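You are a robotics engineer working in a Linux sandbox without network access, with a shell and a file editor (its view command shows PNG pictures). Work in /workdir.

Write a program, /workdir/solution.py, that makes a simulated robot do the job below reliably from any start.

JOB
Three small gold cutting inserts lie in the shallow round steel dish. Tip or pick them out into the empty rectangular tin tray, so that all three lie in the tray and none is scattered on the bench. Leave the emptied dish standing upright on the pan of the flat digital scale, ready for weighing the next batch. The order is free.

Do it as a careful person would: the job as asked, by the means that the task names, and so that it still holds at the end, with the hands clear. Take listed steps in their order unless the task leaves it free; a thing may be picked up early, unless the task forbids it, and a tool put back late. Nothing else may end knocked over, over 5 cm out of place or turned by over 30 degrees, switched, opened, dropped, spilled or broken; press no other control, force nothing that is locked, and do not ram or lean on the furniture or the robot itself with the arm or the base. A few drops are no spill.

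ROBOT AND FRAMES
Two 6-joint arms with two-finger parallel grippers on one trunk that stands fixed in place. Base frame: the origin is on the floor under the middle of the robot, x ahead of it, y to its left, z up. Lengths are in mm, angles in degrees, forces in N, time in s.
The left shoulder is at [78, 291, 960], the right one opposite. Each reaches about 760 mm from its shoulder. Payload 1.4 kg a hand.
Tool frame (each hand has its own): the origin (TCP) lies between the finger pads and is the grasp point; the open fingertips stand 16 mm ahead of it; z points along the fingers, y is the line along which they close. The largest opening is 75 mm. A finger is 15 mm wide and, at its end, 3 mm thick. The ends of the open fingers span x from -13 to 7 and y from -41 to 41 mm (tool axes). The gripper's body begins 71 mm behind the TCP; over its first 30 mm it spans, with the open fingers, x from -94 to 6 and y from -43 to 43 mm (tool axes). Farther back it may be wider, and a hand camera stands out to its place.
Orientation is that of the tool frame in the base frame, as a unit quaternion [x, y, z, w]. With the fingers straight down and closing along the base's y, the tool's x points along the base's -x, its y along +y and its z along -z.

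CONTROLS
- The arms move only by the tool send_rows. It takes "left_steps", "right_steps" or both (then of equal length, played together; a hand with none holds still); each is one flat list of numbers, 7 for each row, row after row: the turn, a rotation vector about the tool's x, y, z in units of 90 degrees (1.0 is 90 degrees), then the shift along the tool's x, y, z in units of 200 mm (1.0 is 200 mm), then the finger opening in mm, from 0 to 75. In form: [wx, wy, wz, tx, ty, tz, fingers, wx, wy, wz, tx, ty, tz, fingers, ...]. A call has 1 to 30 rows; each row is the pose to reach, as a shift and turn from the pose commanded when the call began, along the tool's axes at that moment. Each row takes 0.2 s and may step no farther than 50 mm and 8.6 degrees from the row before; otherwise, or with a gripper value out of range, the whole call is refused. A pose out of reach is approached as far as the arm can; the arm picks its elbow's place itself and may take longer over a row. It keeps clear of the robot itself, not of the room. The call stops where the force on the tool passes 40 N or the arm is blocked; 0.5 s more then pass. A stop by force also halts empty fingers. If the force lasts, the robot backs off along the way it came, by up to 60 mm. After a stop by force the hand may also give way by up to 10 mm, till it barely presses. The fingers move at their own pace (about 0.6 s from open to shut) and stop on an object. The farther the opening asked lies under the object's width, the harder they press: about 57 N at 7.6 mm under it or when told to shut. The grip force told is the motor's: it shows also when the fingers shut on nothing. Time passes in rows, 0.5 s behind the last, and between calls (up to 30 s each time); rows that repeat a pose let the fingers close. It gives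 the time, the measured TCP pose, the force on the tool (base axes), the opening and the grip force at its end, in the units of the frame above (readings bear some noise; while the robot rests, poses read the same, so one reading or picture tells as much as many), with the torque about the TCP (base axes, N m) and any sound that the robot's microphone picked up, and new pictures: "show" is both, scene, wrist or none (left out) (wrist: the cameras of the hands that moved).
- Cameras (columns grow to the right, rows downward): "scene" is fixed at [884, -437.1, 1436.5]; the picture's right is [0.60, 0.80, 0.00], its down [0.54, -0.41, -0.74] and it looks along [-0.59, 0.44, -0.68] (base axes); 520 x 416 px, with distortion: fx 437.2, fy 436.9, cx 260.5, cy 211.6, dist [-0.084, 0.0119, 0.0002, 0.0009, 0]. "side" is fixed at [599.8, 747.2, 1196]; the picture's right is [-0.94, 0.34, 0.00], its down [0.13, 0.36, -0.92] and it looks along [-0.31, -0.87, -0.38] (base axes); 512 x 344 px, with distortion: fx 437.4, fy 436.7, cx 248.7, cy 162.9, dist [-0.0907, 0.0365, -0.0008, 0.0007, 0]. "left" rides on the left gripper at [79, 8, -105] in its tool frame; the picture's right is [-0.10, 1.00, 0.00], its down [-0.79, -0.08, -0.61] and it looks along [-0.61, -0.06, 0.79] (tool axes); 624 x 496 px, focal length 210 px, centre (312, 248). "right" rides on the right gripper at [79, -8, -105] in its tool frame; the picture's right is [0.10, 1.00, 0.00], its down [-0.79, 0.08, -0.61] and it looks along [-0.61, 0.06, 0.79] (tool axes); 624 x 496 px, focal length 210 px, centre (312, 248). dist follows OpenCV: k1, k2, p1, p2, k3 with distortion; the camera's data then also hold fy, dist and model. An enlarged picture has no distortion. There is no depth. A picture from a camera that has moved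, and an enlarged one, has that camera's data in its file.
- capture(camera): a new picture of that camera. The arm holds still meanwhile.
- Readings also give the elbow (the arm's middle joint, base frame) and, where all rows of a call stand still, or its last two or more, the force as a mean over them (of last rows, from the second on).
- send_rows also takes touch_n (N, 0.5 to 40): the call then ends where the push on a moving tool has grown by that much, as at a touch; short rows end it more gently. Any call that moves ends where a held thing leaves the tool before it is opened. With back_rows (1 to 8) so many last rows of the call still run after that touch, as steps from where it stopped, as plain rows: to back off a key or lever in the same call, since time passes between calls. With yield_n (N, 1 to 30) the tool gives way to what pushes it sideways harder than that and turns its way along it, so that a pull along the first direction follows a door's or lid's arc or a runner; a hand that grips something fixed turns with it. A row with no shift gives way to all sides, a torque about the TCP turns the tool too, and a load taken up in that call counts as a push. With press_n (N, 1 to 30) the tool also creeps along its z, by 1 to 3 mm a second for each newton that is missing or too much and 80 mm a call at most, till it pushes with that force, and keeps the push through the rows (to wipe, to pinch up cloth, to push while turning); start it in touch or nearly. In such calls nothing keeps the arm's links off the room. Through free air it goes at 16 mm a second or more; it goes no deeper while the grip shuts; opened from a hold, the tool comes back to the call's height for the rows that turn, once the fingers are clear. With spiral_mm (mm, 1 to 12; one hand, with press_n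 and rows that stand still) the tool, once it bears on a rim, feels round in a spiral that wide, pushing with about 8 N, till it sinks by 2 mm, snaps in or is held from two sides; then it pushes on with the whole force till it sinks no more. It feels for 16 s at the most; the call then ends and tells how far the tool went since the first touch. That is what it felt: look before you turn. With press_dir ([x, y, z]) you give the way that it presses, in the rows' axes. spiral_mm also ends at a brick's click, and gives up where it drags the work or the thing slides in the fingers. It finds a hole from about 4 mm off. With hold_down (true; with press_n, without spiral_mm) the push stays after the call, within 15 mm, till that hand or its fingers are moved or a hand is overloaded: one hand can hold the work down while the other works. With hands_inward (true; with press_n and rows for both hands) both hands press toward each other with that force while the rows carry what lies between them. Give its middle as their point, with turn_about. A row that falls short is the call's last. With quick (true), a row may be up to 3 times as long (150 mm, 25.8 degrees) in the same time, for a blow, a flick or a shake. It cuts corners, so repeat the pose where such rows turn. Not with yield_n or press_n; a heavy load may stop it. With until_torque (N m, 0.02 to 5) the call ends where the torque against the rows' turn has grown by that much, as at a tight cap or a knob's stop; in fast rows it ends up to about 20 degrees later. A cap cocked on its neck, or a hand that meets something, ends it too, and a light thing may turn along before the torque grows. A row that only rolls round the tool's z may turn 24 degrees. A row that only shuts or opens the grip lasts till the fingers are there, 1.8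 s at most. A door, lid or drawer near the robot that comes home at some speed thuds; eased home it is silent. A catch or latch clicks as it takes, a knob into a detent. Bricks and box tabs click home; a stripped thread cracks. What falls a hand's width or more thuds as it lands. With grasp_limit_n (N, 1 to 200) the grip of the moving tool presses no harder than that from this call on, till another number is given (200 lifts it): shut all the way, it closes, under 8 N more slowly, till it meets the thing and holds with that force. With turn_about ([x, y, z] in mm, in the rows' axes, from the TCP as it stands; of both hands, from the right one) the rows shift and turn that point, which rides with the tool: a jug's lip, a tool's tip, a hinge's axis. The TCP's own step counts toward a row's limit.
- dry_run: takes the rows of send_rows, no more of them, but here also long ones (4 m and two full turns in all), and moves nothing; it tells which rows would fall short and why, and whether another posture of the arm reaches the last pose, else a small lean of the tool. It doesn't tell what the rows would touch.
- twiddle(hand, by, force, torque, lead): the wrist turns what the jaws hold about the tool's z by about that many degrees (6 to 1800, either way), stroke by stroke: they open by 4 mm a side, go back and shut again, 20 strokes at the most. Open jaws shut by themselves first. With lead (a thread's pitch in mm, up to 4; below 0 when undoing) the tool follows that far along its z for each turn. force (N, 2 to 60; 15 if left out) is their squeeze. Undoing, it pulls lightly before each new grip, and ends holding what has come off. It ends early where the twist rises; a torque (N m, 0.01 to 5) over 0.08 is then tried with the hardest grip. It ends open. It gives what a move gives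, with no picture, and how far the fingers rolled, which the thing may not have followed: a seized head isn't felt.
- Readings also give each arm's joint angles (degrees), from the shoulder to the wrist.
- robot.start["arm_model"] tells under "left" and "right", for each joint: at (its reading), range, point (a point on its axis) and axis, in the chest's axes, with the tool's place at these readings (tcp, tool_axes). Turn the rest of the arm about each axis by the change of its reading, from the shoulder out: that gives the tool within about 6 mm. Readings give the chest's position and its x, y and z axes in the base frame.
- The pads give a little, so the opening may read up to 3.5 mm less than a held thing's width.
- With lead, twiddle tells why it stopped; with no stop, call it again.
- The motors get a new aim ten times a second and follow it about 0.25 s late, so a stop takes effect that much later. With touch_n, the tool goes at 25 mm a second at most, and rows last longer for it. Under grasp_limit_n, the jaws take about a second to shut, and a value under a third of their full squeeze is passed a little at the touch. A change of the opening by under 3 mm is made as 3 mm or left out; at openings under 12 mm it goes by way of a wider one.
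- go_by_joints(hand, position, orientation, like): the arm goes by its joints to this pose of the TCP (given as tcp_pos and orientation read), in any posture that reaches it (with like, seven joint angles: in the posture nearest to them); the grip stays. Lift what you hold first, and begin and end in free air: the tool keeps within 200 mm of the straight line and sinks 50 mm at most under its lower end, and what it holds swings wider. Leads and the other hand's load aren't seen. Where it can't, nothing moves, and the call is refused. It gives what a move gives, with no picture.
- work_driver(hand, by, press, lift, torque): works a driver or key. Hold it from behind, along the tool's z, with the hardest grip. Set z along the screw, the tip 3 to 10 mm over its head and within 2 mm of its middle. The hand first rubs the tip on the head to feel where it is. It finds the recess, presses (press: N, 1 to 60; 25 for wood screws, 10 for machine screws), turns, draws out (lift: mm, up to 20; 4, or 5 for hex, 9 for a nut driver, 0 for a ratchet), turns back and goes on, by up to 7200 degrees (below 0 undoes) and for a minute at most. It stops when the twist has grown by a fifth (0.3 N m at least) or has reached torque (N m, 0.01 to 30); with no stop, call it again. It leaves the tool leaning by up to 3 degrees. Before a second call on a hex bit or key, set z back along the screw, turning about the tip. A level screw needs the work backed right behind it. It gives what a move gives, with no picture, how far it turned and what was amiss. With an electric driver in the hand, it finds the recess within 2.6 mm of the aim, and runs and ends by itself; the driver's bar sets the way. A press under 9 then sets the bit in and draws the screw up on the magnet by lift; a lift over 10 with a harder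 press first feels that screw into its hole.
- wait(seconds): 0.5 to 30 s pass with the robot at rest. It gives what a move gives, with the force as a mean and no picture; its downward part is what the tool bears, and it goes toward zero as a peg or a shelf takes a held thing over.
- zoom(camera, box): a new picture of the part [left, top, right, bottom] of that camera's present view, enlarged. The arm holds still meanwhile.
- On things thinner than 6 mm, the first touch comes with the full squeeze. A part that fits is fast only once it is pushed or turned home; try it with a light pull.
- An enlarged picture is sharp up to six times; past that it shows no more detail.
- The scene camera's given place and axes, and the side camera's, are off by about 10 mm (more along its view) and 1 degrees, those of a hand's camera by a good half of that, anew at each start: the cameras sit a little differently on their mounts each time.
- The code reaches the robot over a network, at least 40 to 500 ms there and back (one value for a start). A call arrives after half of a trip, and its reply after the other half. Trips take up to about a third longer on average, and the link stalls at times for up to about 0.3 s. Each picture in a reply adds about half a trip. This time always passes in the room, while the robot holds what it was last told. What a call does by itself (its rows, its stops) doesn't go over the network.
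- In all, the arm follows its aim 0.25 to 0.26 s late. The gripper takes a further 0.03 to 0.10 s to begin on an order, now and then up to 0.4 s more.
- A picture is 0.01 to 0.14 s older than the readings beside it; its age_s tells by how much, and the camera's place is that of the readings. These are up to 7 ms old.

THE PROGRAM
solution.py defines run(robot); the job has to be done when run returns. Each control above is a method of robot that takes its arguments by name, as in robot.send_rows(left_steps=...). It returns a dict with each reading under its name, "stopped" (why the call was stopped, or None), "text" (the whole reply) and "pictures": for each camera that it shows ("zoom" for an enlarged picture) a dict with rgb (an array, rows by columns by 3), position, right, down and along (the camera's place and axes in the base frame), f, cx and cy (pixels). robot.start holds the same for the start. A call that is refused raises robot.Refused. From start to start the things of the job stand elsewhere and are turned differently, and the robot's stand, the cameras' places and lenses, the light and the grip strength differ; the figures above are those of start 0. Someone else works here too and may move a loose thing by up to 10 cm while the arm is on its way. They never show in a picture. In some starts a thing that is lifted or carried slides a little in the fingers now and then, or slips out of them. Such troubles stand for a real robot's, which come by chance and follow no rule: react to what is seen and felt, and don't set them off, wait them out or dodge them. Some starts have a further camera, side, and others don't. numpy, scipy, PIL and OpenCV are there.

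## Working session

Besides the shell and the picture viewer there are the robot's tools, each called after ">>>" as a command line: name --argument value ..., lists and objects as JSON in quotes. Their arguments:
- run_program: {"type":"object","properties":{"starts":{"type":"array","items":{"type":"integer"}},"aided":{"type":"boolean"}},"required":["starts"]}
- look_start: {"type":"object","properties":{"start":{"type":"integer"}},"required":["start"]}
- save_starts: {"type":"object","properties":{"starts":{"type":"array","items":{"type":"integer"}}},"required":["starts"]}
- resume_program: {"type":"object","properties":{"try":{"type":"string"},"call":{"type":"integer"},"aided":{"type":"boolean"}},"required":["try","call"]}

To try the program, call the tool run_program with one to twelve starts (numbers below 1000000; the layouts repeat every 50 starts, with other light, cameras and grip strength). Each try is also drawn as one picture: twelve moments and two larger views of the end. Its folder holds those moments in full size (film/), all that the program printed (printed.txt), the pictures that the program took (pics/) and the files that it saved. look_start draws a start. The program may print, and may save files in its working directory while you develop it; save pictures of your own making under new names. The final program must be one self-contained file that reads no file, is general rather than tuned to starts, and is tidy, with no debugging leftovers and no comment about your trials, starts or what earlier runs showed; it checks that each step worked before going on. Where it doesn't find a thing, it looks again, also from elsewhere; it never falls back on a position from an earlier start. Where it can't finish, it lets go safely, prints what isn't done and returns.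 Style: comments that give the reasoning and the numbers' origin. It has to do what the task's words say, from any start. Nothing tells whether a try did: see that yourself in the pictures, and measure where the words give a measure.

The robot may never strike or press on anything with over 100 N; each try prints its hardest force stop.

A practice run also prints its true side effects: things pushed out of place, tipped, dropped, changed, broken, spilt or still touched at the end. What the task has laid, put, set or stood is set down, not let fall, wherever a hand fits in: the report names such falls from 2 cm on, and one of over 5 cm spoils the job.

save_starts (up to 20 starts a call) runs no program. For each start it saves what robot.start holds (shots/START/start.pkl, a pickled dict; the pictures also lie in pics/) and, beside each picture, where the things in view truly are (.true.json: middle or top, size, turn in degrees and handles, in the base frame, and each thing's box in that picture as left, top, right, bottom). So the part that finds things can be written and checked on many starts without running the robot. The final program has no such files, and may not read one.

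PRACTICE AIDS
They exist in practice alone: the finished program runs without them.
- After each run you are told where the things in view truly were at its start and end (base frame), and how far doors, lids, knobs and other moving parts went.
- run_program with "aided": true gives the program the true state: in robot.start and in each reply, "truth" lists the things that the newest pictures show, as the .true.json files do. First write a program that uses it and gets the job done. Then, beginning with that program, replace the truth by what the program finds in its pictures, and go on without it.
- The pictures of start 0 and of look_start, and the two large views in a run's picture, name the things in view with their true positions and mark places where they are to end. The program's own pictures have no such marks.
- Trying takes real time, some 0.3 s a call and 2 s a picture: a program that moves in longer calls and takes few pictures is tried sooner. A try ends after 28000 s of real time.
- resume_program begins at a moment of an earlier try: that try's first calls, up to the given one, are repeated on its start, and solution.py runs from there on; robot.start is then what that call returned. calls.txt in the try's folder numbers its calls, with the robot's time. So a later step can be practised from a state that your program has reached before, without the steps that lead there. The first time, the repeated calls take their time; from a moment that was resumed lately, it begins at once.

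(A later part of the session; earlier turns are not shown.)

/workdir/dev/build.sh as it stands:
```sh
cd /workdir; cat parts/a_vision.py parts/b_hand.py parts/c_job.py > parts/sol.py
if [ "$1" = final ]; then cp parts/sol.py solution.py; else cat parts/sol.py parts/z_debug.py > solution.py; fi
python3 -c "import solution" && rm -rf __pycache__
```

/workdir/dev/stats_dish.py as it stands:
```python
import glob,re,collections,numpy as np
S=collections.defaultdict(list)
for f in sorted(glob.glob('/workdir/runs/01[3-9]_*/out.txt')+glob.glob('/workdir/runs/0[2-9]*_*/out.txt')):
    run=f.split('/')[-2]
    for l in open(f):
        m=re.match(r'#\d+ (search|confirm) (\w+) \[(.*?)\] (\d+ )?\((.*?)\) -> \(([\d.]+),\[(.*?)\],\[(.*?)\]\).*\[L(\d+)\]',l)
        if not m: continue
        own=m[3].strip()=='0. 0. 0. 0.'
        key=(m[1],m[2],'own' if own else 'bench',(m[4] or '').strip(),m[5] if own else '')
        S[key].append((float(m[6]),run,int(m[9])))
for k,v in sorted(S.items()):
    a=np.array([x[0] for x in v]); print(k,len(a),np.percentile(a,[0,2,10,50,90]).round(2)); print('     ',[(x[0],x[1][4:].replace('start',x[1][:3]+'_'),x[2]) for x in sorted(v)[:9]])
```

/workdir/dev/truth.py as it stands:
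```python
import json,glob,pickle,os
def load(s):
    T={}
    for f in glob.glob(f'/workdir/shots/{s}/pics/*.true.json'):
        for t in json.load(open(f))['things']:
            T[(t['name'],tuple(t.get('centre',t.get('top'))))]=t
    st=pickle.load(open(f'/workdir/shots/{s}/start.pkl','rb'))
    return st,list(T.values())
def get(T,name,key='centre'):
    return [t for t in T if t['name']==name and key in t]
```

```bash
cd /workdir && sed -i "s#^for f in sorted(glob.glob.*#import sys\nfor f in sorted(sum((glob.glob('/workdir/runs/%s_*/out.txt'%r) for r in sys.argv[1:]),[])):#" dev/stats_dish.py && python3 dev/stats_dish.py 021 | cut -c1-200; grep -h 'see_dish -> True' runs/021_*/out.txt | awk '{print}' | sed 's/.*up \[//; s/\]//' | awk '{t=sqrt($1*$1+$2*$2); if(t>20) n++; if(t>m) m=t} END{print n, m}'; sed -n 25,140p dev/mock.py
```

```text
('confirm', 'scale', 'bench', '', '') 6 [0.76 0.76 0.76 0.78 0.82]
      [(0.76, '021_14023', 91), (0.76, '021_7005', 73), (0.78, '021_19008', 91), (0.79, '021_20026', 102), (0.81, '021_19032', 92), (0.82, '021_20017', 107)]
('search', 'dish', 'bench', '250', '') 39 [0.49 0.54 0.76 0.8  0.87]
      [(0.49, '021_7005', 58), (0.56, '021_7005', 60), (0.69, '021_7005', 10), (0.75, '021_19008', 41), (0.76, '021_14023', 2), (0.76, '021_7005', 63), (0.77, '021_14023', 34), (0.77, '021_19032', 42)
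('search', 'dish', 'bench', '60', '') 53 [0.22 0.23 0.82 0.85 0.88]
      [(0.22, '021_7005', 9), (0.22, '021_7005', 59), (0.36, '021_7005', 61), (0.81, '021_19008', 42), (0.81, '021_20017', 40), (0.82, '021_14023', 9), (0.82, '021_14023', 42), (0.82, '021_20026', 42)
('search', 'dish', 'own', '250', '4,4,6') 170 [0.28 0.32 0.4  0.64 0.78]
      [(0.28, '021_14023', 54), (0.31, '021_20026', 55), (0.32, '021_14023', 58), (0.32, '021_20026', 61), (0.33, '021_14023', 59), (0.34, '021_20026', 56), (0.34, '021_20026', 57), (0.35, '021_20017'
('search', 'dish', 'own', '30', '1.50,1.50,5') 30 [0.76 0.76 0.78 0.8  0.82]
      [(0.76, '021_14023', 47), (0.76, '021_14023', 48), (0.77, '021_19008', 87), (0.78, '021_7005', 68), (0.78, '021_7005', 69), (0.79, '021_19008', 86), (0.79, '021_19008', 115), (0.8, '021_14023', 
('search', 'dish', 'own', '30', '6,6,10') 42 [0.75 0.75 0.77 0.79 0.81]
      [(0.75, '021_19008', 90), (0.75, '021_19008', 92), (0.76, '021_14023', 51), (0.76, '021_7005', 74), (0.77, '021_14023', 49), (0.77, '021_14023', 89), (0.77, '021_14023', 90), (0.77, '021_14023',
('search', 'dish', 'own', '60', '4,4,10') 13 [0.22 0.36 0.8  0.82 0.83]
      [(0.22, '021_7005', 57), (0.8, '021_14023', 46), (0.81, '021_19008', 85), (0.81, '021_20017', 43), (0.81, '021_20026', 95), (0.81, '021_7005', 67), (0.82, '021_20017', 101), (0.83, '021_14023', 
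('search', 'dish', 'own', '60', '4,4,6') 130 [0.17 0.2  0.24 0.49 0.75]
      [(0.17, '021_20017', 66), (0.19, '021_20017', 62), (0.19, '021_20026', 71), (0.2, '021_20017', 65), (0.2, '021_20026', 69), (0.21, '021_20017', 68), (0.21, '021_20026', 66), (0.23, '021_20026', 
('search', 'scale', 'bench', '250', '') 22 [0.81 0.81 0.82 0.85 0.88]
      [(0.81, '021_19008', 43), (0.82, '021_14023', 43), (0.82, '021_20017', 41), (0.84, '021_19032', 44), (0.84, '021_19032', 45), (0.84, '021_7005', 54), (0.85, '021_14023', 44), (0.85, '021_14023',
('search', 'scale', 'bench', '60', '') 18 [0.81 0.82 0.84 0.86 0.87]
      [(0.81, '021_19008', 44), (0.83, '021_14023', 45), (0.84, '021_14023', 83), (0.84, '021_7005', 66), (0.85, '021_19008', 84), (0.85, '021_19032', 46), (0.85, '021_20017', 42), (0.85, '021_7005', 
('search', 'tray', 'bench', '250', '') 19 [0.8  0.8  0.83 0.87 0.88]
      [(0.8, '021_14023', 5), (0.81, '021_19008', 4), (0.84, '021_14023', 6), (0.84, '021_14023', 37), (0.84, '021_7005', 18), (0.85, '021_20017', 4), (0.86, '021_20017', 35), (0.86, '021_7005', 5), (
('search', 'tray', 'bench', '60', '') 44 [0.36 0.75 0.81 0.84 0.87]
      [(0.36, '021_7005', 17), (0.81, '021_20017', 20), (0.81, '021_20026', 22), (0.81, '021_20026', 30), (0.81, '021_20026', 32), (0.82, '021_14023', 12), (0.82, '021_14023', 32), (0.82, '021_20026',
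7 31.7762
    def release(s,a):
        h=a['held']; a['held']=None
        if h is None: return
        if h[0]=='dish':
            z=798 if outside(s.dish,s.scale,(220,170))<0 else 780; print('MOCK dish falls',round(s.dish[2]-z),'tilt',turn_of(s.dR)[:2]); s.setdish(np.r_[s.dish[:2],z],np.eye(3))
        else: i=s.ins[h[1]]; f=s.floor(i); print('MOCK insert falls',round(i[2]-f)); i[2]=f
    def setdish(s,p,R=np.eye(3)):
        for i in s.ins:
            if apart(i,s.dish)<63 and abs(i[2]-s.dish[2]-14)<3: i[:3]+=p-s.dish
        s.dish,s.dR=np.array(p,float),R
    def send_rows(s,left_steps=None,right_steps=None,**kw):
        k='left' if left_steps else 'right'; a=s.st[k]; h=s.H[k]; rows=np.reshape(left_steps or right_steps,(-1,7)); assert 0<len(rows)<=30
        p0,R0=a['ctip']-a['cR']@TIP,a['cR']; last=np.zeros(6); stopped=None; s.calls+=1
        for r in rows:
            if np.linalg.norm(r[3:6]-last[3:])*200>50 or np.linalg.norm(turn_of(turn(r[:3]*90)@turn(last[:3]*90).T))>8.6: raise Refused('step too long')
            last=r[:6]; a['cR']=R0@turn(r[:3]*90); a['ctip']=p0+R0@r[3:6]*200+a['cR']@TIP
            q=h.inverse(a['ctip'],a['cR'],a['q'])[0]; sl=np.array([.15,.7,.5,.35,.2,.2]); a['f']=np.clip(a.get('f',q),q-sl,q+sl)
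            tip,R,_=h.forward(a['f']); H=a['held']
            if H and H[0]=='dish':
                tip=tip-15*UP; foot=tip+s.rise*UP+R@s.skew@H[1]; fl=798 if outside(foot,s.scale,(300,250))<0 and apart(foot,H[3])>30 else H[3][2]
                if fl-foot[2]>0 and s.dish[2]<fl-1: print('MOCK dish hits scale',fl-foot[2])
                tip=tip+max(0,fl-foot[2])*UP
            else: tip=tip+max(0,s.floor(tip)+2-tip[2]-s.rise)*UP
            a['q']=h.inverse(tip,R,a['f'],True)[0]; a['tip'],a['R'],_=h.forward(a['q']); tip,R=s.true(a)
            if H and H[0]=='dish': s.setdish(tip+R@H[1],R@H[2])
            elif H: s.ins[H[1]][:3]=tip+R@H[2]
            if r[6]>a['w']+1: s.release(a); a['w']=r[6]
            elif not H and r[6]<a['w']:
                a['w']=r[6]
                if r[6]==0:
                    for j,i in enumerate(s.ins):
                        d=(i[:3]-tip)@R
                        if abs(d[0])<6 and abs(d[1])<8 and abs(i[2]-tip[2])<5: a['held']=('ins',j,d*[1,0,1]); a['w']=11.4; print('MOCK insert offset',d)
                    if abs(apart(tip,s.dish)-69)<12 and 15<tip[2]-s.dish[2]<36: a['held']=('dish',(s.dish-tip)@R,turn([-5,0,0])@R.T,s.dish.copy()); a['w']=4.5; print('MOCK dish grip',apart(tip,s.dish),tip[2]-s.dish[2])
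            if s.event and s.event(s,k,a): stopped='slip'; a['ctip'],a['cR']=a['tip'],a['R']; break
        o={'stopped':stopped,'text':stopped or ''}
        for k,a in s.st.items():
            q=np.zeros(7); q[s.H[k].joints]=a['q']
            o.update({k+'_joint angles':q,k+'_orientation':Rotation.from_matrix(a['R']).as_quat(),k+'_tcp_pos':a['tip']-a['R']@TIP,k+'_width':a['w']})
        return o
    def render(s,k,f,cx,cy):
        a=s.st[k]; tip,R=s.true(a); m=s.H[k].mount; eye=tip+R@(m[0]+[3,-4,2]-TIP); A=m[1]@R.T; im=np.full((496,624,3),(140,130,120),np.uint8)
        def poly(P,c,hull=False):
            d=(np.array(P).reshape(-1,3)-eye)@A.T; d=d[d[:,2]>15]
            if len(d)<3: return
            u=np.round((d[:,:2]/d[:,2:]*f+[cx-.5,cy-.5])*16).clip(-3e5,3e5).astype(np.int32); cv2.fillPoly(im,[cv2.convexHull(u) if hull else u],c,cv2.LINE_AA,4)
        sh=lambda *x:ring(*x)[:,0]
        poly(placed(sh(220,170,18,18*UP),s.scale),(200,200,200)); poly(placed(sh(19,19,9.5,[-86,-56,18],1),s.scale),(50,50,60)); poly(placed(sh(24,61,1,[-86,0,18],1),s.scale),(150,170,160))
        poly(placed(sh(189,114,12,18*UP),s.tray),(80,80,78)); poly(placed(sh(170,96,8,4*UP),s.tray),(170,170,165))
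        def ins(i): poly(placed(np.array([[x,y,z] for x in(-6.5,6.5) for y in(-6.5,6.5) for z in(0,4.8)]),i),(190,160,60),True)
        for i in s.ins:
            if i[2]<790: ins(i)
        D=lambda P:P@s.dR.T+s.dish
        poly(D(sh(125,125,62.5,14*UP)),(60,55,50)); poly(D(sh(146,146,73,42*UP)),(95,95,98)); keep=im.copy(); poly(D(sh(146,146,73,42*UP)),(1,2,3)); inside=(im==(1,2,3)).all(2); im=keep.copy()
        poly(D(sh(125,125,62.5,14*UP)),(225,220,215)); im[~inside]=keep[~inside]
        for i in s.ins:
            if i[2]>=790: ins(i)
        for g in(1,-1): poly(((np.array([[-60,0,-50],[-25,0,-9],[-6,0,15],[5.5,0,16],[5.5,3,16],[7,5.6,-5],[7,30,-50]])+[0,a['w']/2,0])*[1,g,1]-TIP)@R.T+tip,(35,35,35))
        return dict(rgb=np.clip(im+np.random.normal(0,2,im.shape),0,255).astype(np.uint8),f=f,cx=cx,cy=cy)
    def capture(s,camera): return {'text':'','pictures':{camera:s.render(camera,210.3,312,248)}}
    def zoom(s,camera,box):
        assert 0<=box[0]<box[2]<=624 and 0<=box[1]<box[3]<=496,box
        k=624/(box[2]-box[0]); return {'text':'','pictures':{'zoom':s.render(camera,210.3*k,(312-box[0])*k,(248-box[1])*k)}}
def once(s,key,cond):
    if cond and key not in s.fired: s.fired.add(key); print('MOCK EVENT',key); return True
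def ev(kind,v=None):
    def f(s,k,a):
        tip=s.true(a)[0]; H=a['held']
        if kind=='dishR' and once(s,kind,k=='right' and tip[2]<900): s.setdish(s.dish+[*v,0])
        if kind=='dishL' and once(s,kind,k=='left' and tip[2]<900): s.setdish(s.dish+[*v,0])
        if kind=='tray' and once(s,kind,bool(H) and apart(tip,s.tray)<120): s.tray=s.tray+[*v,0,15]
        if kind=='scale' and once(s,kind,bool(H) and H[0]=='dish' and apart(s.dish,H[3])>20): s.scale=s.scale+[*v,0,10]
        if kind=='wall' and once(s,kind,True): s.ins[0][:]=np.r_[s.dish+[*v,14],10]
        if kind=='slipI' and once(s,kind,bool(H) and H[0]=='ins' and apart(tip,s.dish)>v[0]): s.release(a); a['w']=0; return True
        if kind=='slipD' and once(s,kind,bool(H) and H[0]=='dish' and np.linalg.norm(s.dish-H[3])>v[0]): s.release(a); a['w']=0; return True
    return f
if __name__=='__main__':
    os.makedirs('/tmp/mock',exist_ok=True); os.chdir('/tmp/mock')
    for arg in sys.argv[1:]:
        p=arg.split(','); m=Mock(int(p[0]),ev(p[1],[float(x) for x in p[2:]]) if len(p)>1 else None); print('==',arg); S.run(m)
        print('tray',[bool(outside(i,m.tray,(180,105))<0) for i in m.ins],'dish-pan',m.dish-placed(np.array([18,0,18]),m.scale), [l[5:] for l in open('out.txt').read().splitlines() if l.startswith('MOCK') and 'offset' not in l and 'insert falls 0' not in l])
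        os.system('cp out.txt "out_%s.txt"'%arg)
```

```bash
cd /workdir && sh dev/build.sh final && awk 'length>120{print FILENAME": "FNR": "length": "$0}' solution.py; python3 -m pyflakes solution.py 2>&1 | head; python3 -m pycodestyle --max-line-length=120 solution.py 2>&1 | head -20; wc -l solution.py; grep -n -B3 '^# -----' solution.py
```

```text
solution.py: 210: 125:             shifts = best + np.stack(np.meshgrid(ticks, ticks, 2 * ticks[abs(ticks) < 0.7 * span]), -1).reshape(-1, 3) @ axes
solution.py: 250: 127:             return across, (sample(self.edges, ends[:, :1] + offsets[..., None] * across[:, None]) / normal[:, None] ** 2).real
solution.py: 382: 128:         for axis, point, step in zip(self.joint_axes, self.joint_points, turn(self.joint_axes * (angles - self.home)[:, None])):
solution.py: 399: 123:             angles = np.clip(angles + step * min(1, 20 / np.abs(step).max()), self.limits[:, 0] + 2, self.limits[:, 1] - 2)
solution.py: 518: 124:             picture = self.robot.zoom(camera=self.side, box=[int(v) for v in (*corner, *corner + size)])['pictures']['zoom']
solution.py: 524: 126:         tip = np.r_[self.shoulder[:2], BENCH + height] + np.clip(distance - 0.6 * height, 230, 470) * unit(self.bearing(spot))
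solution.py: 580: 123:         support, pose, error = view.search(name, np.r_[near[:2], BENCH, near[3]], reach, SURE if hand.levelled else UNSURE)
solution.py: 914: 134:             room = np.minimum(*(outside(ways, self.poses[name], size) for name, size in (('tray', TRAY_SIZE), ('scale', SCALE_SIZE))))
python3.13: No module named pyflakes
python3.13: No module named pycodestyle
953 solution.py
33-    """The dish stands too far from the hand that needs it."""
34-
35-
36:# ---------------------------------------------------------------- geometry
--
108-    return np.vstack([dashes(corners, 1), dashes(corners[::-1] * [1, -1, 1], 1)])
109-
110-
111:# ---------------------------------------------------------------- pictures
--
322-        return np.reshape(found, (-1, 4))
323-
324-
325:# ---------------------------------------------------------------- one arm
--
546-        self.move(np.array([300, 350 * np.sign(self.shoulder[1]), BENCH + 200]), attitude(0, 10))
547-
548-
549:# ---------------------------------------------------------------- the job
```

```bash
cd /workdir; ls; wc -l parts/*; cat dev/build.sh; cat parts/a_vision.py
```

```text
dev
parts
parts_bak_014
parts_bak_018
pics
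runs
shots
solution.py
src
start0
view
   324 parts/a_vision.py
   223 parts/b_hand.py
   406 parts/c_job.py
   238 parts/p1_vision.py
   953 parts/sol.py
    43 parts/z_debug.py
  2187 total
cd /workdir; cat parts/a_vision.py parts/b_hand.py parts/c_job.py > parts/sol.py
if [ "$1" = final ]; then cp parts/sol.py solution.py; else cat parts/sol.py parts/z_debug.py > solution.py; fi
python3 -c "import solution" && rm -rf __pycache__
"""Move the three cutting inserts from the dish into the tray, then stand the dish on the scale.

The right hand picks the inserts one by one; the left hand carries the dish by its rim. The arms are
soft and their readings are some millimetres and degrees off, so every grasp and every set-down is aimed
with the camera of the hand that does it, and heights are confirmed by touch.

Lengths are in mm and angles in degrees. A pose is [x, y, z of the foot, yaw] in the base frame.
"""
import copy

import cv2
import numpy as np
from scipy.ndimage import map_coordinates, maximum_filter
from scipy.signal import correlate
from scipy.spatial.transform import Rotation

# Measured sizes of the bench and the things; heights count from a thing's foot.
BENCH = 780.
DISH_FLOOR, DISH_RIM = 14, 42
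TRAY_FLOOR = 4
SCALE_TOP = 18
TRAY_SIZE, SCALE_SIZE = (189, 114), (220, 170)
PAN_OFFSET = 18                 # from the scale's middle to the pan's, away from the display
TIP = np.array([0, 0, 16.])     # midway between the fingertips, in the tool frame
UP = np.array([0, 0, 1.])


class Trouble(Exception):
    """A step that cannot be completed."""


class DishOutOfReach(Trouble):
    """The dish stands too far from the hand that needs it."""


# ---------------------------------------------------------------- geometry

def turn(degrees):
    return Rotation.from_rotvec(degrees, degrees=True).as_matrix()


def turn_of(matrix):
    return Rotation.from_matrix(matrix).as_rotvec(degrees=True)


def tilted(up):
    """The shortest turn from the vertical to a direction."""
    return Rotation.align_vectors(up, UP)[0].as_matrix()


def unit(angle):
    angle = np.radians(angle)
    return np.stack([np.cos(angle), np.sin(angle), 0 * angle], -1)


def apart(a, b):
    """Horizontal distance."""
    return np.linalg.norm(np.asarray(a)[..., :2] - np.asarray(b)[..., :2], axis=-1)


def placed(points, pose):
    return points @ turn(pose[3] * UP).T + pose[:3]


def outside(point, pose, size):
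    """How far a point lies outside a rectangle (negative inside)."""
    local = (np.asarray(point)[..., :3] - pose[:3]) @ turn(pose[3] * UP)
    return (np.abs(local[..., :2]) - np.divide(size, 2)).max(-1)


def attitude(heading, lean, cant=0):
    """Tool axes: fingers down, their tips swung forward along the heading by lean and to its left by cant."""
    return turn(heading * UP) @ turn([cant, 0, 0]) @ turn([0, -lean, 0]) @ np.diag([-1., 1, -1])


def dashes(corners, step):
    """A polyline as tiny dashes [dash, end, xyz], so that a projection gives both place and direction."""
    way = np.r_[0, np.cumsum(np.linalg.norm(np.diff(corners, axis=0), axis=1))]
    at = np.arange(step / 2, way[-1], step)[:, None] + [-0.1, 0.1]
    return np.stack([np.interp(at, way, column) for column in corners.T], -1)


def ring(length, width, corner, middle, step=4):
    """The dashes of a level, rounded rectangle."""
    angles = np.arange(3., 364, 6)
    corners = np.sign(unit(angles)) * [length / 2 - corner, width / 2 - corner, 0] + corner * unit(angles)
    return dashes(corners + middle, step)


# The measured edges by which each thing is recognised, one array for each height: rim and floor of dish
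# and tray; the scale's plate with its tare button and display, which tell its two ends apart.
SHAPES = {
    'dish': [ring(146, 146, 73, DISH_RIM * UP), ring(125, 125, 62.5, DISH_FLOOR * UP, 6)],
    'tray': [ring(*TRAY_SIZE, 12, 18 * UP), ring(170, 96, 8, TRAY_FLOOR * UP, 10)],
    'scale': [np.vstack([ring(*SCALE_SIZE, 18, SCALE_TOP * UP), ring(19, 19, 9.5, [-86, -56, SCALE_TOP], 2),
                         ring(24, 61, 1, [-86, 0, SCALE_TOP], 3)])],
}
YAWS = {'dish': [0], 'tray': range(0, 180, 5), 'scale': range(0, 360, 5)}


def outline(name, pose):
    return placed(np.vstack(SHAPES[name]), pose)


def finger_outline(opening):
    """The last 25 mm of both fingers as the hand's camera sees them, in the tool frame."""
    corners = np.array([[-25, 0, -9], [-6, 0, 15], [5.5, 0, 16], [5.5, 3, 16], [7, 5.6, -5]]) + [0, opening / 2, 0]
    return np.vstack([dashes(corners, 1), dashes(corners[::-1] * [1, -1, 1], 1)])


# ---------------------------------------------------------------- pictures

def sample(image, pixels):
    return map_coordinates(image, [pixels[..., 1], pixels[..., 0]], order=1)


def blurred(image, sigma):
    if np.iscomplexobj(image):
        return blurred(image.real, sigma) + 1j * blurred(image.imag, sigma)
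    return cv2.GaussianBlur(image, (0, 0), sigma)


def gradient(image):
    """Directions in a picture are complex numbers: column + i * row."""
    return (cv2.Sobel(image, cv2.CV_32F, 1, 0) + 1j * cv2.Sobel(image, cv2.CV_32F, 0, 1)) / 8


def normals(ends):
    along = (ends[:, 1] - ends[:, 0]) @ [1, 1j]
    return -1j * along / (np.abs(along) + 1e-12)


def log_colours(rgb, sigma):
    """Differences of these do not depend on the exposure; the 12 keeps the grain of dark parts down."""
    return np.log(blurred(rgb.astype(np.float32), sigma) + 12)


def edge_field(rgb):
    """Edges in brightness or hue, each with a length of 0 to 1 and with twice its angle.

    Steel mirrors the room, so neither an edge's contrast nor which side is the darker can be foretold:
    squaring drops the sign, and the length levels off from a step of 2 % a pixel on.
    """
    colours = log_colours(rgb, 0.8)
    field = blurred(gradient(colours.mean(2)) ** 2 + gradient(colours[..., 0] - colours[..., 2]) ** 2, 0.8)
    strength = np.sqrt(np.abs(field)) + 1e-9
    return field / (strength * (strength + 0.02))


def best_of(fits):
    return max(fits, key=lambda fit: fit[0])


class View:
    """A hand camera's picture, with the pose that the hand is believed to have had.

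    An "error" is what that belief lacks: [tilt about x, tilt about y, height], taken at the fingertips.
    Things of known size on a level bench reveal it. Errors sideways or in heading stay hidden, but do no
    harm, for they shift the fingers and what is seen next to them alike.
    """

    def __init__(self, picture, tip, axes, mount, opening):
        self.rgb, self.focal = picture['rgb'], picture['f']
        self.centre = np.array([picture['cx'], picture['cy']]) - 0.5
        self.tip, self.axes, self.mount, self.opening = tip, axes, mount, opening
        # The gripper fills the picture under a roof that slopes away from the two fingertips.
        left, right = self.tool_pixels(np.array([[7, -opening / 2 - 5, 17], [7, opening / 2 + 5, 17]]))
        rows, columns = np.indices(self.rgb.shape[:2])
        aside = np.maximum(np.maximum(left[0] - columns, columns - right[0]), 0)
        roof = np.interp(columns, *np.array([left, right]).T) + 0.8 * aside
        self.free = np.pad((rows < roof)[3:-3, 3:-3], 3).astype(np.float32)
        self.edges = edge_field(self.rgb) * self.free

    def hide(self, points):
        """Leave out what lies behind a thing."""
        hull = cv2.convexHull(np.round(self.pixels(points)).astype(np.int32))
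        cv2.fillConvexPoly(self.free, hull, 0)
        cv2.polylines(self.free, [hull], True, 0, 7)
        self.edges *= self.free

    def corrected(self, error):
        return self.tip + error[2] * UP, turn([error[0], error[1], 0]) @ self.axes

    def tool_pixels(self, points):
        seen = (points - self.mount[0]) @ self.mount[1].T
        return seen[..., :2] / np.maximum(seen[..., 2:], 1) * self.focal + self.centre

    def pixels(self, points, error=(0, 0, 0)):
        tip, axes = self.corrected(error)
        return self.tool_pixels((points - tip) @ axes + TIP)

    def eye(self, error=(0, 0, 0)):
        tip, axes = self.corrected(error)
        return tip + axes @ (self.mount[0] - TIP)

    def plan(self, middle, half, z, step, error=(0, 0, 0)):
        """A square of the level plane z as seen from above: its points, colours and visibility."""
        ticks = np.arange(-int(half / step), int(half / step) + 1) * step
        points = np.stack(np.broadcast_arrays(middle[0] + ticks, middle[1] + ticks[:, None], z), -1)
        pixels = self.pixels(points, error).astype(np.float32)
        return (points, cv2.remap(self.rgb, pixels, None, cv2.INTER_LINEAR),
                cv2.remap(self.free, pixels, None, cv2.INTER_NEAREST))

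    def camera_place(self):
        """Where the camera really sits on the hand (up to some 15 mm off), and how clearly the fingers told."""
        fingers, (place, axes) = finger_outline(self.opening), self.mount
        normal, best = normals(self.tool_pixels(fingers)), np.zeros(3)
        for span, step, sigma in ((16, 1, 1.2), (1.5, 0.25, 0.7)):
            ticks = np.arange(-span, span + step / 2, step)
            shifts = best + np.stack(np.meshgrid(ticks, ticks, 2 * ticks[abs(ticks) < 0.7 * span]), -1).reshape(-1, 3) @ axes
            slope = gradient(log_colours(self.rgb, sigma).mean(2))
            across = sample(slope, self.tool_pixels(fingers[:, 0] - shifts[:, None])) / normal
            scores = ((across ** 2).real / (np.abs(across) * (np.abs(across) + 0.03) + 1e-9)).mean(1)
            best = shifts[scores.argmax()]
        return place + best, scores.max()

    def candidates(self, name, near, reach, error):
        """Rough poses, likeliest first: the shape's edges are slid over plan views, at each yaw."""
        step, layers, scores = 3., [], []
        for shape in SHAPES[name]:
            points, rgb, free = self.plan(near, reach + 120, near[2] + shape[0, 0, 2], step, error)
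            layers.append((shape, blurred(edge_field(rgb) * cv2.erode(free, np.ones((7, 7))), 1)))
        for yaw in YAWS[name]:
            scores.append(0)
            for shape, field in layers:
                cells = (shape @ turn(yaw * UP).T)[..., :2] / step + 50
                template = np.zeros((101, 101), np.complex64)
                np.add.at(template, tuple(np.round(cells[:, 0, ::-1].T).astype(int)), normals(cells) ** 2)
                scores[-1] += correlate(field, template, 'same', 'fft').real
        scores = np.array(scores) * (apart(points, near) < reach)
        peaks = np.argwhere((scores == maximum_filter(scores, (3, 7, 7), mode='wrap')) & (scores > 0))
        peaks = sorted(peaks, key=lambda peak: -scores[tuple(peak)])
        return [np.r_[points[i, j, :2], near[2], YAWS[name][k]] for k, i, j in peaks]

    def fit(self, name, pose, error, doubt, reaches=(10, 7, 5, 3, 2, 1.5), share=0.6):
        """Pull a shape onto the nearest edges; doubt is the error's expected size. Gives (support, pose, error).

        Support is how much of the visible outline lies on edges of the right direction. It shrinks where
        less than the given share of the outline is in sight.
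        """
        spread, guess = np.r_[doubt, 30, 30, 0.01, 20], np.r_[0, 0, 0, pose]
        state = np.r_[error, pose]

        def project(state):
            return self.pixels(outline(name, state[3:]), state)

        def probe(ends, offsets):
            normal = normals(ends)
            across = np.c_[normal.real, normal.imag]
            return across, (sample(self.edges, ends[:, :1] + offsets[..., None] * across[:, None]) / normal[:, None] ** 2).real

        for reach in reaches:
            ends, offsets = project(state), np.linspace(-reach, reach, 41)
            per_mm = np.maximum(self.focal / np.linalg.norm(outline(name, state[3:])[:, 0] - self.eye(), axis=1), 0.8)
            across, match = probe(ends, per_mm[:, None] * offsets)
            best = np.argmax(match * np.exp(-0.5 * (offsets / reach) ** 2), 1)
            miss, weight = offsets[best], np.maximum(match[np.arange(len(best)), best], 0)
            slopes = np.stack([((project(state + d / 100) - ends)[:, 0] * across).sum(1) * 100 / per_mm
                               for d in np.diag(spread)], 1)
            change = np.zeros(len(state))
            for _ in range(4):      # least squares that discount stray edges; about ten dashes count as one reading
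                trust = 0.1 * weight / (1 + ((miss - slopes @ change) / (0.35 * reach)) ** 2)
                change = np.linalg.solve(slopes.T @ (slopes * trust[:, None]) + np.eye(len(state)),
                                         slopes.T @ (trust * miss) - (state - guess) / spread)
            state += change * spread
        ends = project(state)
        support = probe(ends, np.array([[-1, 0, 1]]))[1].max(1).sum()
        return support / max(sample(self.free, ends[:, 0]).sum(), share * len(ends)), state[3:], state[:3]

    def search(self, name, near, reach, doubt):
        """The best (support, pose, error) for a thing within reach of a place."""
        tilts = np.arange(-(doubt[0] // 2), doubt[0] // 2 + 1) * 2.5
        fits = [self.fit(name, near, np.zeros(3), doubt)]
        for error in [np.array([a, b, 0]) for a in tilts for b in tilts]:
            poses = self.candidates(name, near, reach, error)[:10 // len(tilts)]
            fits += [self.fit(name, pose, error, doubt) for pose in poses]
        # A rolled rim shows several edges side by side, so try the neighbouring errors too, each with the
        # thing moved so that it keeps its place in the picture.
        for step in (np.diag([2, 2, 8]), np.diag([1, 1, 4])):
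            _, pose, error = best_of(fits)
            ray = (pose[:3] - self.eye(error)) @ self.corrected(error)[1]
            for other in error + np.vstack([step, -step]):
                eye, way = self.eye(other), self.corrected(other)[1] @ ray
                moved = np.r_[eye + way * (pose[2] - eye[2]) / way[2], pose[3]]
                fits.append(self.fit(name, moved, other, doubt, (3, 2, 1.5, 1.5)))
        return best_of(fits)

    def confirm(self, name, pose, doubt):
        """The best (support, pose, error) for a thing that should be within 25 mm of a pose, and is half hidden."""
        starts = [pose + [x, y, 0, 0] for x in (-15, 0, 15) for y in (-15, 0, 15)]
        return best_of([self.fit(name, start, np.zeros(3), doubt, share=0.4) for start in starts])

    def locate_dish(self, foot, up, reach, doubt):
        """(support, foot, up) of a dish that may hang or stand aslant, starting from a guess.

        The search runs in the dish's own frame, and the error found is laid on the dish instead of the hand.
        """
        inside = copy.copy(self)
        inside.tip, inside.axes = (self.tip - foot[:3]) @ tilted(up), tilted(up).T @ self.axes
        support, pose, error = inside.search('dish', np.zeros(4), reach, doubt)
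        tip, axes = inside.corrected(error)
        swing = self.axes @ axes.T
        return support, self.tip + swing @ (pose[:3] - tip), swing[:, 2]

    def inserts(self, middle, reach, floor):
        """The inserts on a level floor, as rows of [x, y, floor, direction of their flats], clearest first."""
        points, rgb, _ = self.plan(middle, reach + 25, floor + 2, 1.)     # at half their height
        red, green, blue = np.moveaxis(log_colours(rgb, 0.7), -1, 0)
        # Under warm or cold light, grey things keep green - blue near 1.2 * (red - green). Gold lies about
        # 0.4 above that, wood about 0.15; wood is wide, though, and goes with the local median.
        gold = np.clip(green - blue - 1.2 * np.abs(red - green), 0, 1)
        gold -= cv2.medianBlur((gold * 255).astype(np.uint8), 45) / np.float32(255)
        blobs, slope, found = blurred(gold, 3), gradient(gold), []
        peaks = (blobs == maximum_filter(blobs, 9)) & (blobs > 0.1) & (apart(points, middle) < reach)
        for i, j in sorted(np.argwhere(peaks), key=lambda peak: -blobs[tuple(peak)]):
            distance, bright = apart(points, points[i, j]), gold > 0.5 * blobs[i, j]
            near = distance < 13        # an insert is a rhombus of 19 by 16 mm, nearly a square
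            spot = points[bright & near].mean(0)
            if bright[(distance > 16) & (distance < 22)].mean() < 0.2 and all(apart(spot, f) > 11 for f in found):
                flats = np.angle(np.sum(slope[near] ** 4 / (np.abs(slope[near]) ** 2 + 1e-9)), deg=True) / 4
                found.append([*spot[:2], floor, flats])
        return np.reshape(found, (-1, 4))
```

```bash
cd /workdir; cat parts/b_hand.py
```

```text
# ---------------------------------------------------------------- one arm

ELBOW_LEAST = 42        # the arm is straight at 19 degrees, and near that it neither lifts nor reads true


class Hand:
    """An arm with its gripper and camera. Places are those of the fingertips, corrected by what was seen."""

    def __init__(self, robot, side):
        self.robot, self.side = robot, side
        model, chest = robot.start['arm_model'][side], np.array(robot.start['chest position'])
        self.joints = [i for i, (low, high) in enumerate(model['range']) if high > low]
        self.home, self.limits, points, self.joint_axes = (
            np.array(model[key])[self.joints] for key in ('at', 'range', 'point', 'axis'))
        self.joint_points = points + chest
        self.shoulder = self.joint_points[0]
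        self.home_axes = Rotation.from_matrix(np.transpose(model['tool_axes'])).as_matrix()
        self.home_tip = model['tcp'] + chest + self.home_axes @ TIP
        self.skew, self.rise = np.eye(3), 0.    # true against read: the tool's turn, and its height
        self.clarity, self.levelled = 0, False
        self.read(robot.start)
        self.picture = robot.start['pictures'][side]
        self.mount = ((self.picture['position'] - self.tip) @ self.axes + TIP,
                      np.array([self.picture[key] for key in ('right', 'down', 'along')]) @ self.axes)
        self.opening = min(self.width, 75)
        # Friction leaves each joint short of its command by about this much, whichever way it last went.
        slack = np.array([0.15, 0.7, 0.5, 0.35, 0.2, 0.2])
        self.lag, self.rising = np.array([-slack, slack]), np.zeros(6, int)
        self.command = self.goal = self.farthest = self.angles

    def read(self, reply):
        self.angles = np.array(reply[self.side + '_joint angles'])[self.joints]
        self.read_axes = Rotation.from_quat(reply[self.side + '_orientation']).as_matrix()
        self.read_tip = reply[self.side + '_tcp_pos'] + self.read_axes @ TIP
        self.width = reply[self.side + '_width']

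    @property
    def tip(self):
        return self.read_tip + self.rise * UP

    @property
    def axes(self):
        return self.read_axes @ self.skew

    @property
    def holding(self):
        """Shut on nothing, the jaws read under 1 mm; on the dish's wall, the thinnest load, 2 mm or more."""
        return self.opening == 0 and self.width > 1.3

    def correct(self, view, error):
        view.tip, view.axes = view.corrected(error)
        self.skew, self.rise = self.read_axes.T @ view.axes, view.tip[2] - self.read_tip[2]
        self.levelled = True

    def forward(self, angles):
        """Tip, axes and Jacobian as they would be read; a radian of turn counts like 200 mm."""
        axes, shift, hinges, pivots = np.eye(3), np.zeros(3), [], []
        for axis, point, step in zip(self.joint_axes, self.joint_points, turn(self.joint_axes * (angles - self.home)[:, None])):
            hinges.append(axes @ axis)
            pivots.append(axes @ point + shift)
            shift, axes = shift + axes @ (point - step @ point), axes @ step
        tip = axes @ self.home_tip + shift
        return tip, axes @ self.home_axes, np.hstack([np.cross(hinges, tip - pivots), 200 * np.array(hinges)]).T

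    def inverse(self, tip, axes, angles, fine=False):
        """Joint angles for a pose, and by how much they miss it. Fine: the elbow rests and the lean gives."""
        weights, free = np.repeat([1, 0.1 if fine else 1], 3), np.array([1, 1, not fine, 1, 1, 1])
        for _ in range(40):
            at, facing, jacobian = self.forward(angles)
            miss = weights * np.r_[tip - at, 200 * np.radians(turn_of(axes @ facing.T))]
            jacobian = jacobian * weights[:, None] * free
            step = np.degrees(np.linalg.solve(jacobian.T @ jacobian + 30 * np.eye(6), jacobian.T @ miss))
            if np.abs(step).max() < 0.003:
                break
            angles = np.clip(angles + step * min(1, 20 / np.abs(step).max()), self.limits[:, 0] + 2, self.limits[:, 1] - 2)
            if not fine and angles[2] < ELBOW_LEAST:
                return self.inverse(tip, axes, np.r_[angles[:2], ELBOW_LEAST, angles[3:]], True)
        return angles, np.linalg.norm(miss)

    def bearing(self, point):
        return np.angle((point[:2] - self.shoulder[:2]) @ [1, 1j], deg=True)

    def reaches(self, tip, axes, elbow=52):
        """Whether a pose leaves room in the elbow and in the wrist, which ends at 88 degrees."""
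        angles, miss = self.inverse(tip - self.rise * UP, axes @ self.skew.T, self.home)
        return miss < 1 and angles[2] > elbow and angles[3] < 84

    def leaning(self, tip, least=20):
        """Tool axes for a place: headed away from the shoulder, with no more lean than its distance needs.

        Upright fingers reach only some 480 mm; past 40 degrees the camera comes too near the bench.
        """
        for lean in range(least, 41, 2):
            if self.reaches(tip, attitude(self.bearing(tip), lean)):
                break
        return attitude(self.bearing(tip), lean)

    def send(self, path, **options):
        """Play a path of joint angles. Gives whether it ran to its end."""
        tip, axes, _ = self.forward(self.command)
        rows = []
        for at, facing, _ in map(self.forward, path):
            shift = (at - facing @ TIP) - (tip - axes @ TIP)
            rows += [*turn_of(axes.T @ facing) / 90, *shift @ axes / 200, self.opening]
        reply = self.robot.send_rows(**{self.side + '_steps': [float(value) for value in rows]}, **options)
        self.read(reply)
        self.command = path[-1]
        if reply['stopped'] or 'out of reach' in reply['text']:
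            self.command = self.goal = self.farthest = self.angles
            return False
        return True

    def drive(self, tip, axes, pace, fine):
        """Go straight to a pose (as read), at pace mm a row, with each joint led by its lag.

        The elbow sticks the most and jumps when it turns back, so fine moves do without it.
        """
        free = np.array([1, 1, not fine, 1, 1, 1], bool)
        angles = np.where(free, self.goal, self.angles)
        start, facing, _ = self.forward(angles)
        shift, swing = tip - start, turn_of(axes @ facing.T)
        count = int(min(24, max(np.linalg.norm(shift), 5 * np.linalg.norm(swing)) / pace)) + 2
        lead, path = self.command - angles, []
        for row in range(1, 30):
            share = (1 - np.cos(np.pi * min(1, row / count))) / 2
            angles, _ = self.inverse(start + share * shift, turn(share * swing) @ facing, angles, fine)
            turned_back = ((angles - self.farthest) * (2 * self.rising - 1) < -0.12) & free
            self.rising = np.where(turned_back, 1 - self.rising, self.rising)
            self.farthest = np.where((angles - self.farthest) * (2 * self.rising - 1) > 0, angles, self.farthest)
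            wanted = np.where(free, self.lag[self.rising, range(6)], lead)
            lead = lead + np.clip(wanted - lead, -0.6, 0.6)
            path.append(np.clip(angles + lead, self.limits[:, 0] + 0.3, self.limits[:, 1] - 0.3))
            if row >= count and np.allclose(lead, wanted):
                break
        self.goal = angles
        return self.send(path)

    def move(self, tip, axes, opening=None):
        """A move through free air with no heavy load, from which the joints' lags are learnt."""
        self.opening = self.opening if opening is None else opening
        before = self.angles
        done = self.drive(tip - self.rise * UP, axes @ self.skew.T, 20, False)
        for joint in np.flatnonzero(done & ((self.angles - before) * (2 * self.rising - 1) > 1)):
            way = self.rising[joint], joint
            self.lag[way] += 0.3 * (self.command[joint] - self.angles[joint] - self.lag[way])
        return done

    def shift(self, by, swing=np.eye(3), pace=6, fine=True):
        """Shift and turn the goal, which keeps whatever sag or press there is."""
        tip, axes, _ = self.forward(np.r_[self.goal[:2], self.angles[2] if fine else self.goal[2], self.goal[3:]])
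        return self.drive(tip + by, swing @ axes, pace, fine)

    def lift(self, z):
        self.shift(max(z - self.tip[2] + self.press, 0) * UP, pace=8)

    @property
    def press(self):
        """How far the goal lies under the tips: a push of about 0.7 N a mm, or (negative) a load's sag."""
        return self.forward(self.angles)[0][2] - self.forward(np.r_[self.goal[:2], self.angles[2], self.goal[3:]])[0][2]

    def lower(self, spot):
        """Step down to a spot until the tips stall and bear no load. Gives whether that was at its height.

        The force reading is mostly friction, so a touch is told by the tips staying behind their goal.
        """
        trail, sunk, aside = [(0, self.tip[2])], 0, spot - self.tip
        while self.tip[2] > spot[2] - 12:
            step = np.clip(self.tip[2] - spot[2] - 6, 3, 12)
            if not self.shift(np.r_[aside[:2], -step], pace=4):
                return False
            sunk += step
            moving = trail[-1][1] - self.tip[2] > step / 2
            aside = (spot - self.tip) * (0.7 if moving else 0)
            trail.append((sunk, self.tip[2]))
            stall = max(sunk - then for then, z in trail if z - self.tip[2] < 1.5)
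            there = self.tip[2] < spot[2] + 8
            if stall > (5.5 if there else 11) and self.press > 3 or stall > 38:
                return there
        return False

    def grip(self, opening, **options):
        self.opening = opening
        self.send([self.command] * 3, **options)

    def look(self, points=None):
        """A new view: the whole picture, or the part that holds these points, enlarged up to six times."""
        if points is None:
            picture = self.robot.capture(camera=self.side)['pictures'][self.side]
        else:
            whole = np.array(self.picture['rgb'].shape[1::-1])
            pixels = View(self.picture, self.tip, self.axes, self.mount, self.width).pixels(points).reshape(-1, 2)
            size = whole * np.clip(((np.ptp(pixels, axis=0) + 30) / whole).max(), 1 / 6, 0.95)
            corner = np.clip((pixels.min(0) + pixels.max(0) - size) / 2, 0, whole - size)
            picture = self.robot.zoom(camera=self.side, box=[int(v) for v in (*corner, *corner + size)])['pictures']['zoom']
        return View(picture, self.tip, self.axes, self.mount, self.width)

    def overlook(self, spot, height):
        """Look at a spot from above. The camera sees past the fingers from 8 to 53 degrees off the vertical."""
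        distance = apart(spot, self.shoulder)
        tip = np.r_[self.shoulder[:2], BENCH + height] + np.clip(distance - 0.6 * height, 230, 470) * unit(self.bearing(spot))
        self.move(tip, self.leaning(tip, 10 if distance < 380 else 20), None if self.holding else 60)
        view = self.look()
        if self.clarity < 0.75:     # the black fingers score 0.85 in the shade, 0.5 to 0.65 in the sun
            place, clarity = view.camera_place()
            if clarity > max(self.clarity, 0.45):
                self.mount, self.clarity = (place, self.mount[1]), clarity
                view = self.look()
        return view

    def release(self, opening):
        """Let go, and rise till the tips are over the dish's rim or anything else that they were beside."""
        if self.holding:
            self.lift(self.tip[2])      # take the press off, or the opening fingers drag what is under them
        self.grip(opening)
        self.lift(self.tip[2] + 55)

    def park(self):
        """Set down whatever is still held, and go high up before the shoulder, out of the other hand's way."""
        if self.holding:
            self.lower(np.r_[self.tip[:2], BENCH])
            self.release(30)
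        self.move(np.array([300, 350 * np.sign(self.shoulder[1]), BENCH + 200]), attitude(0, 10))
```

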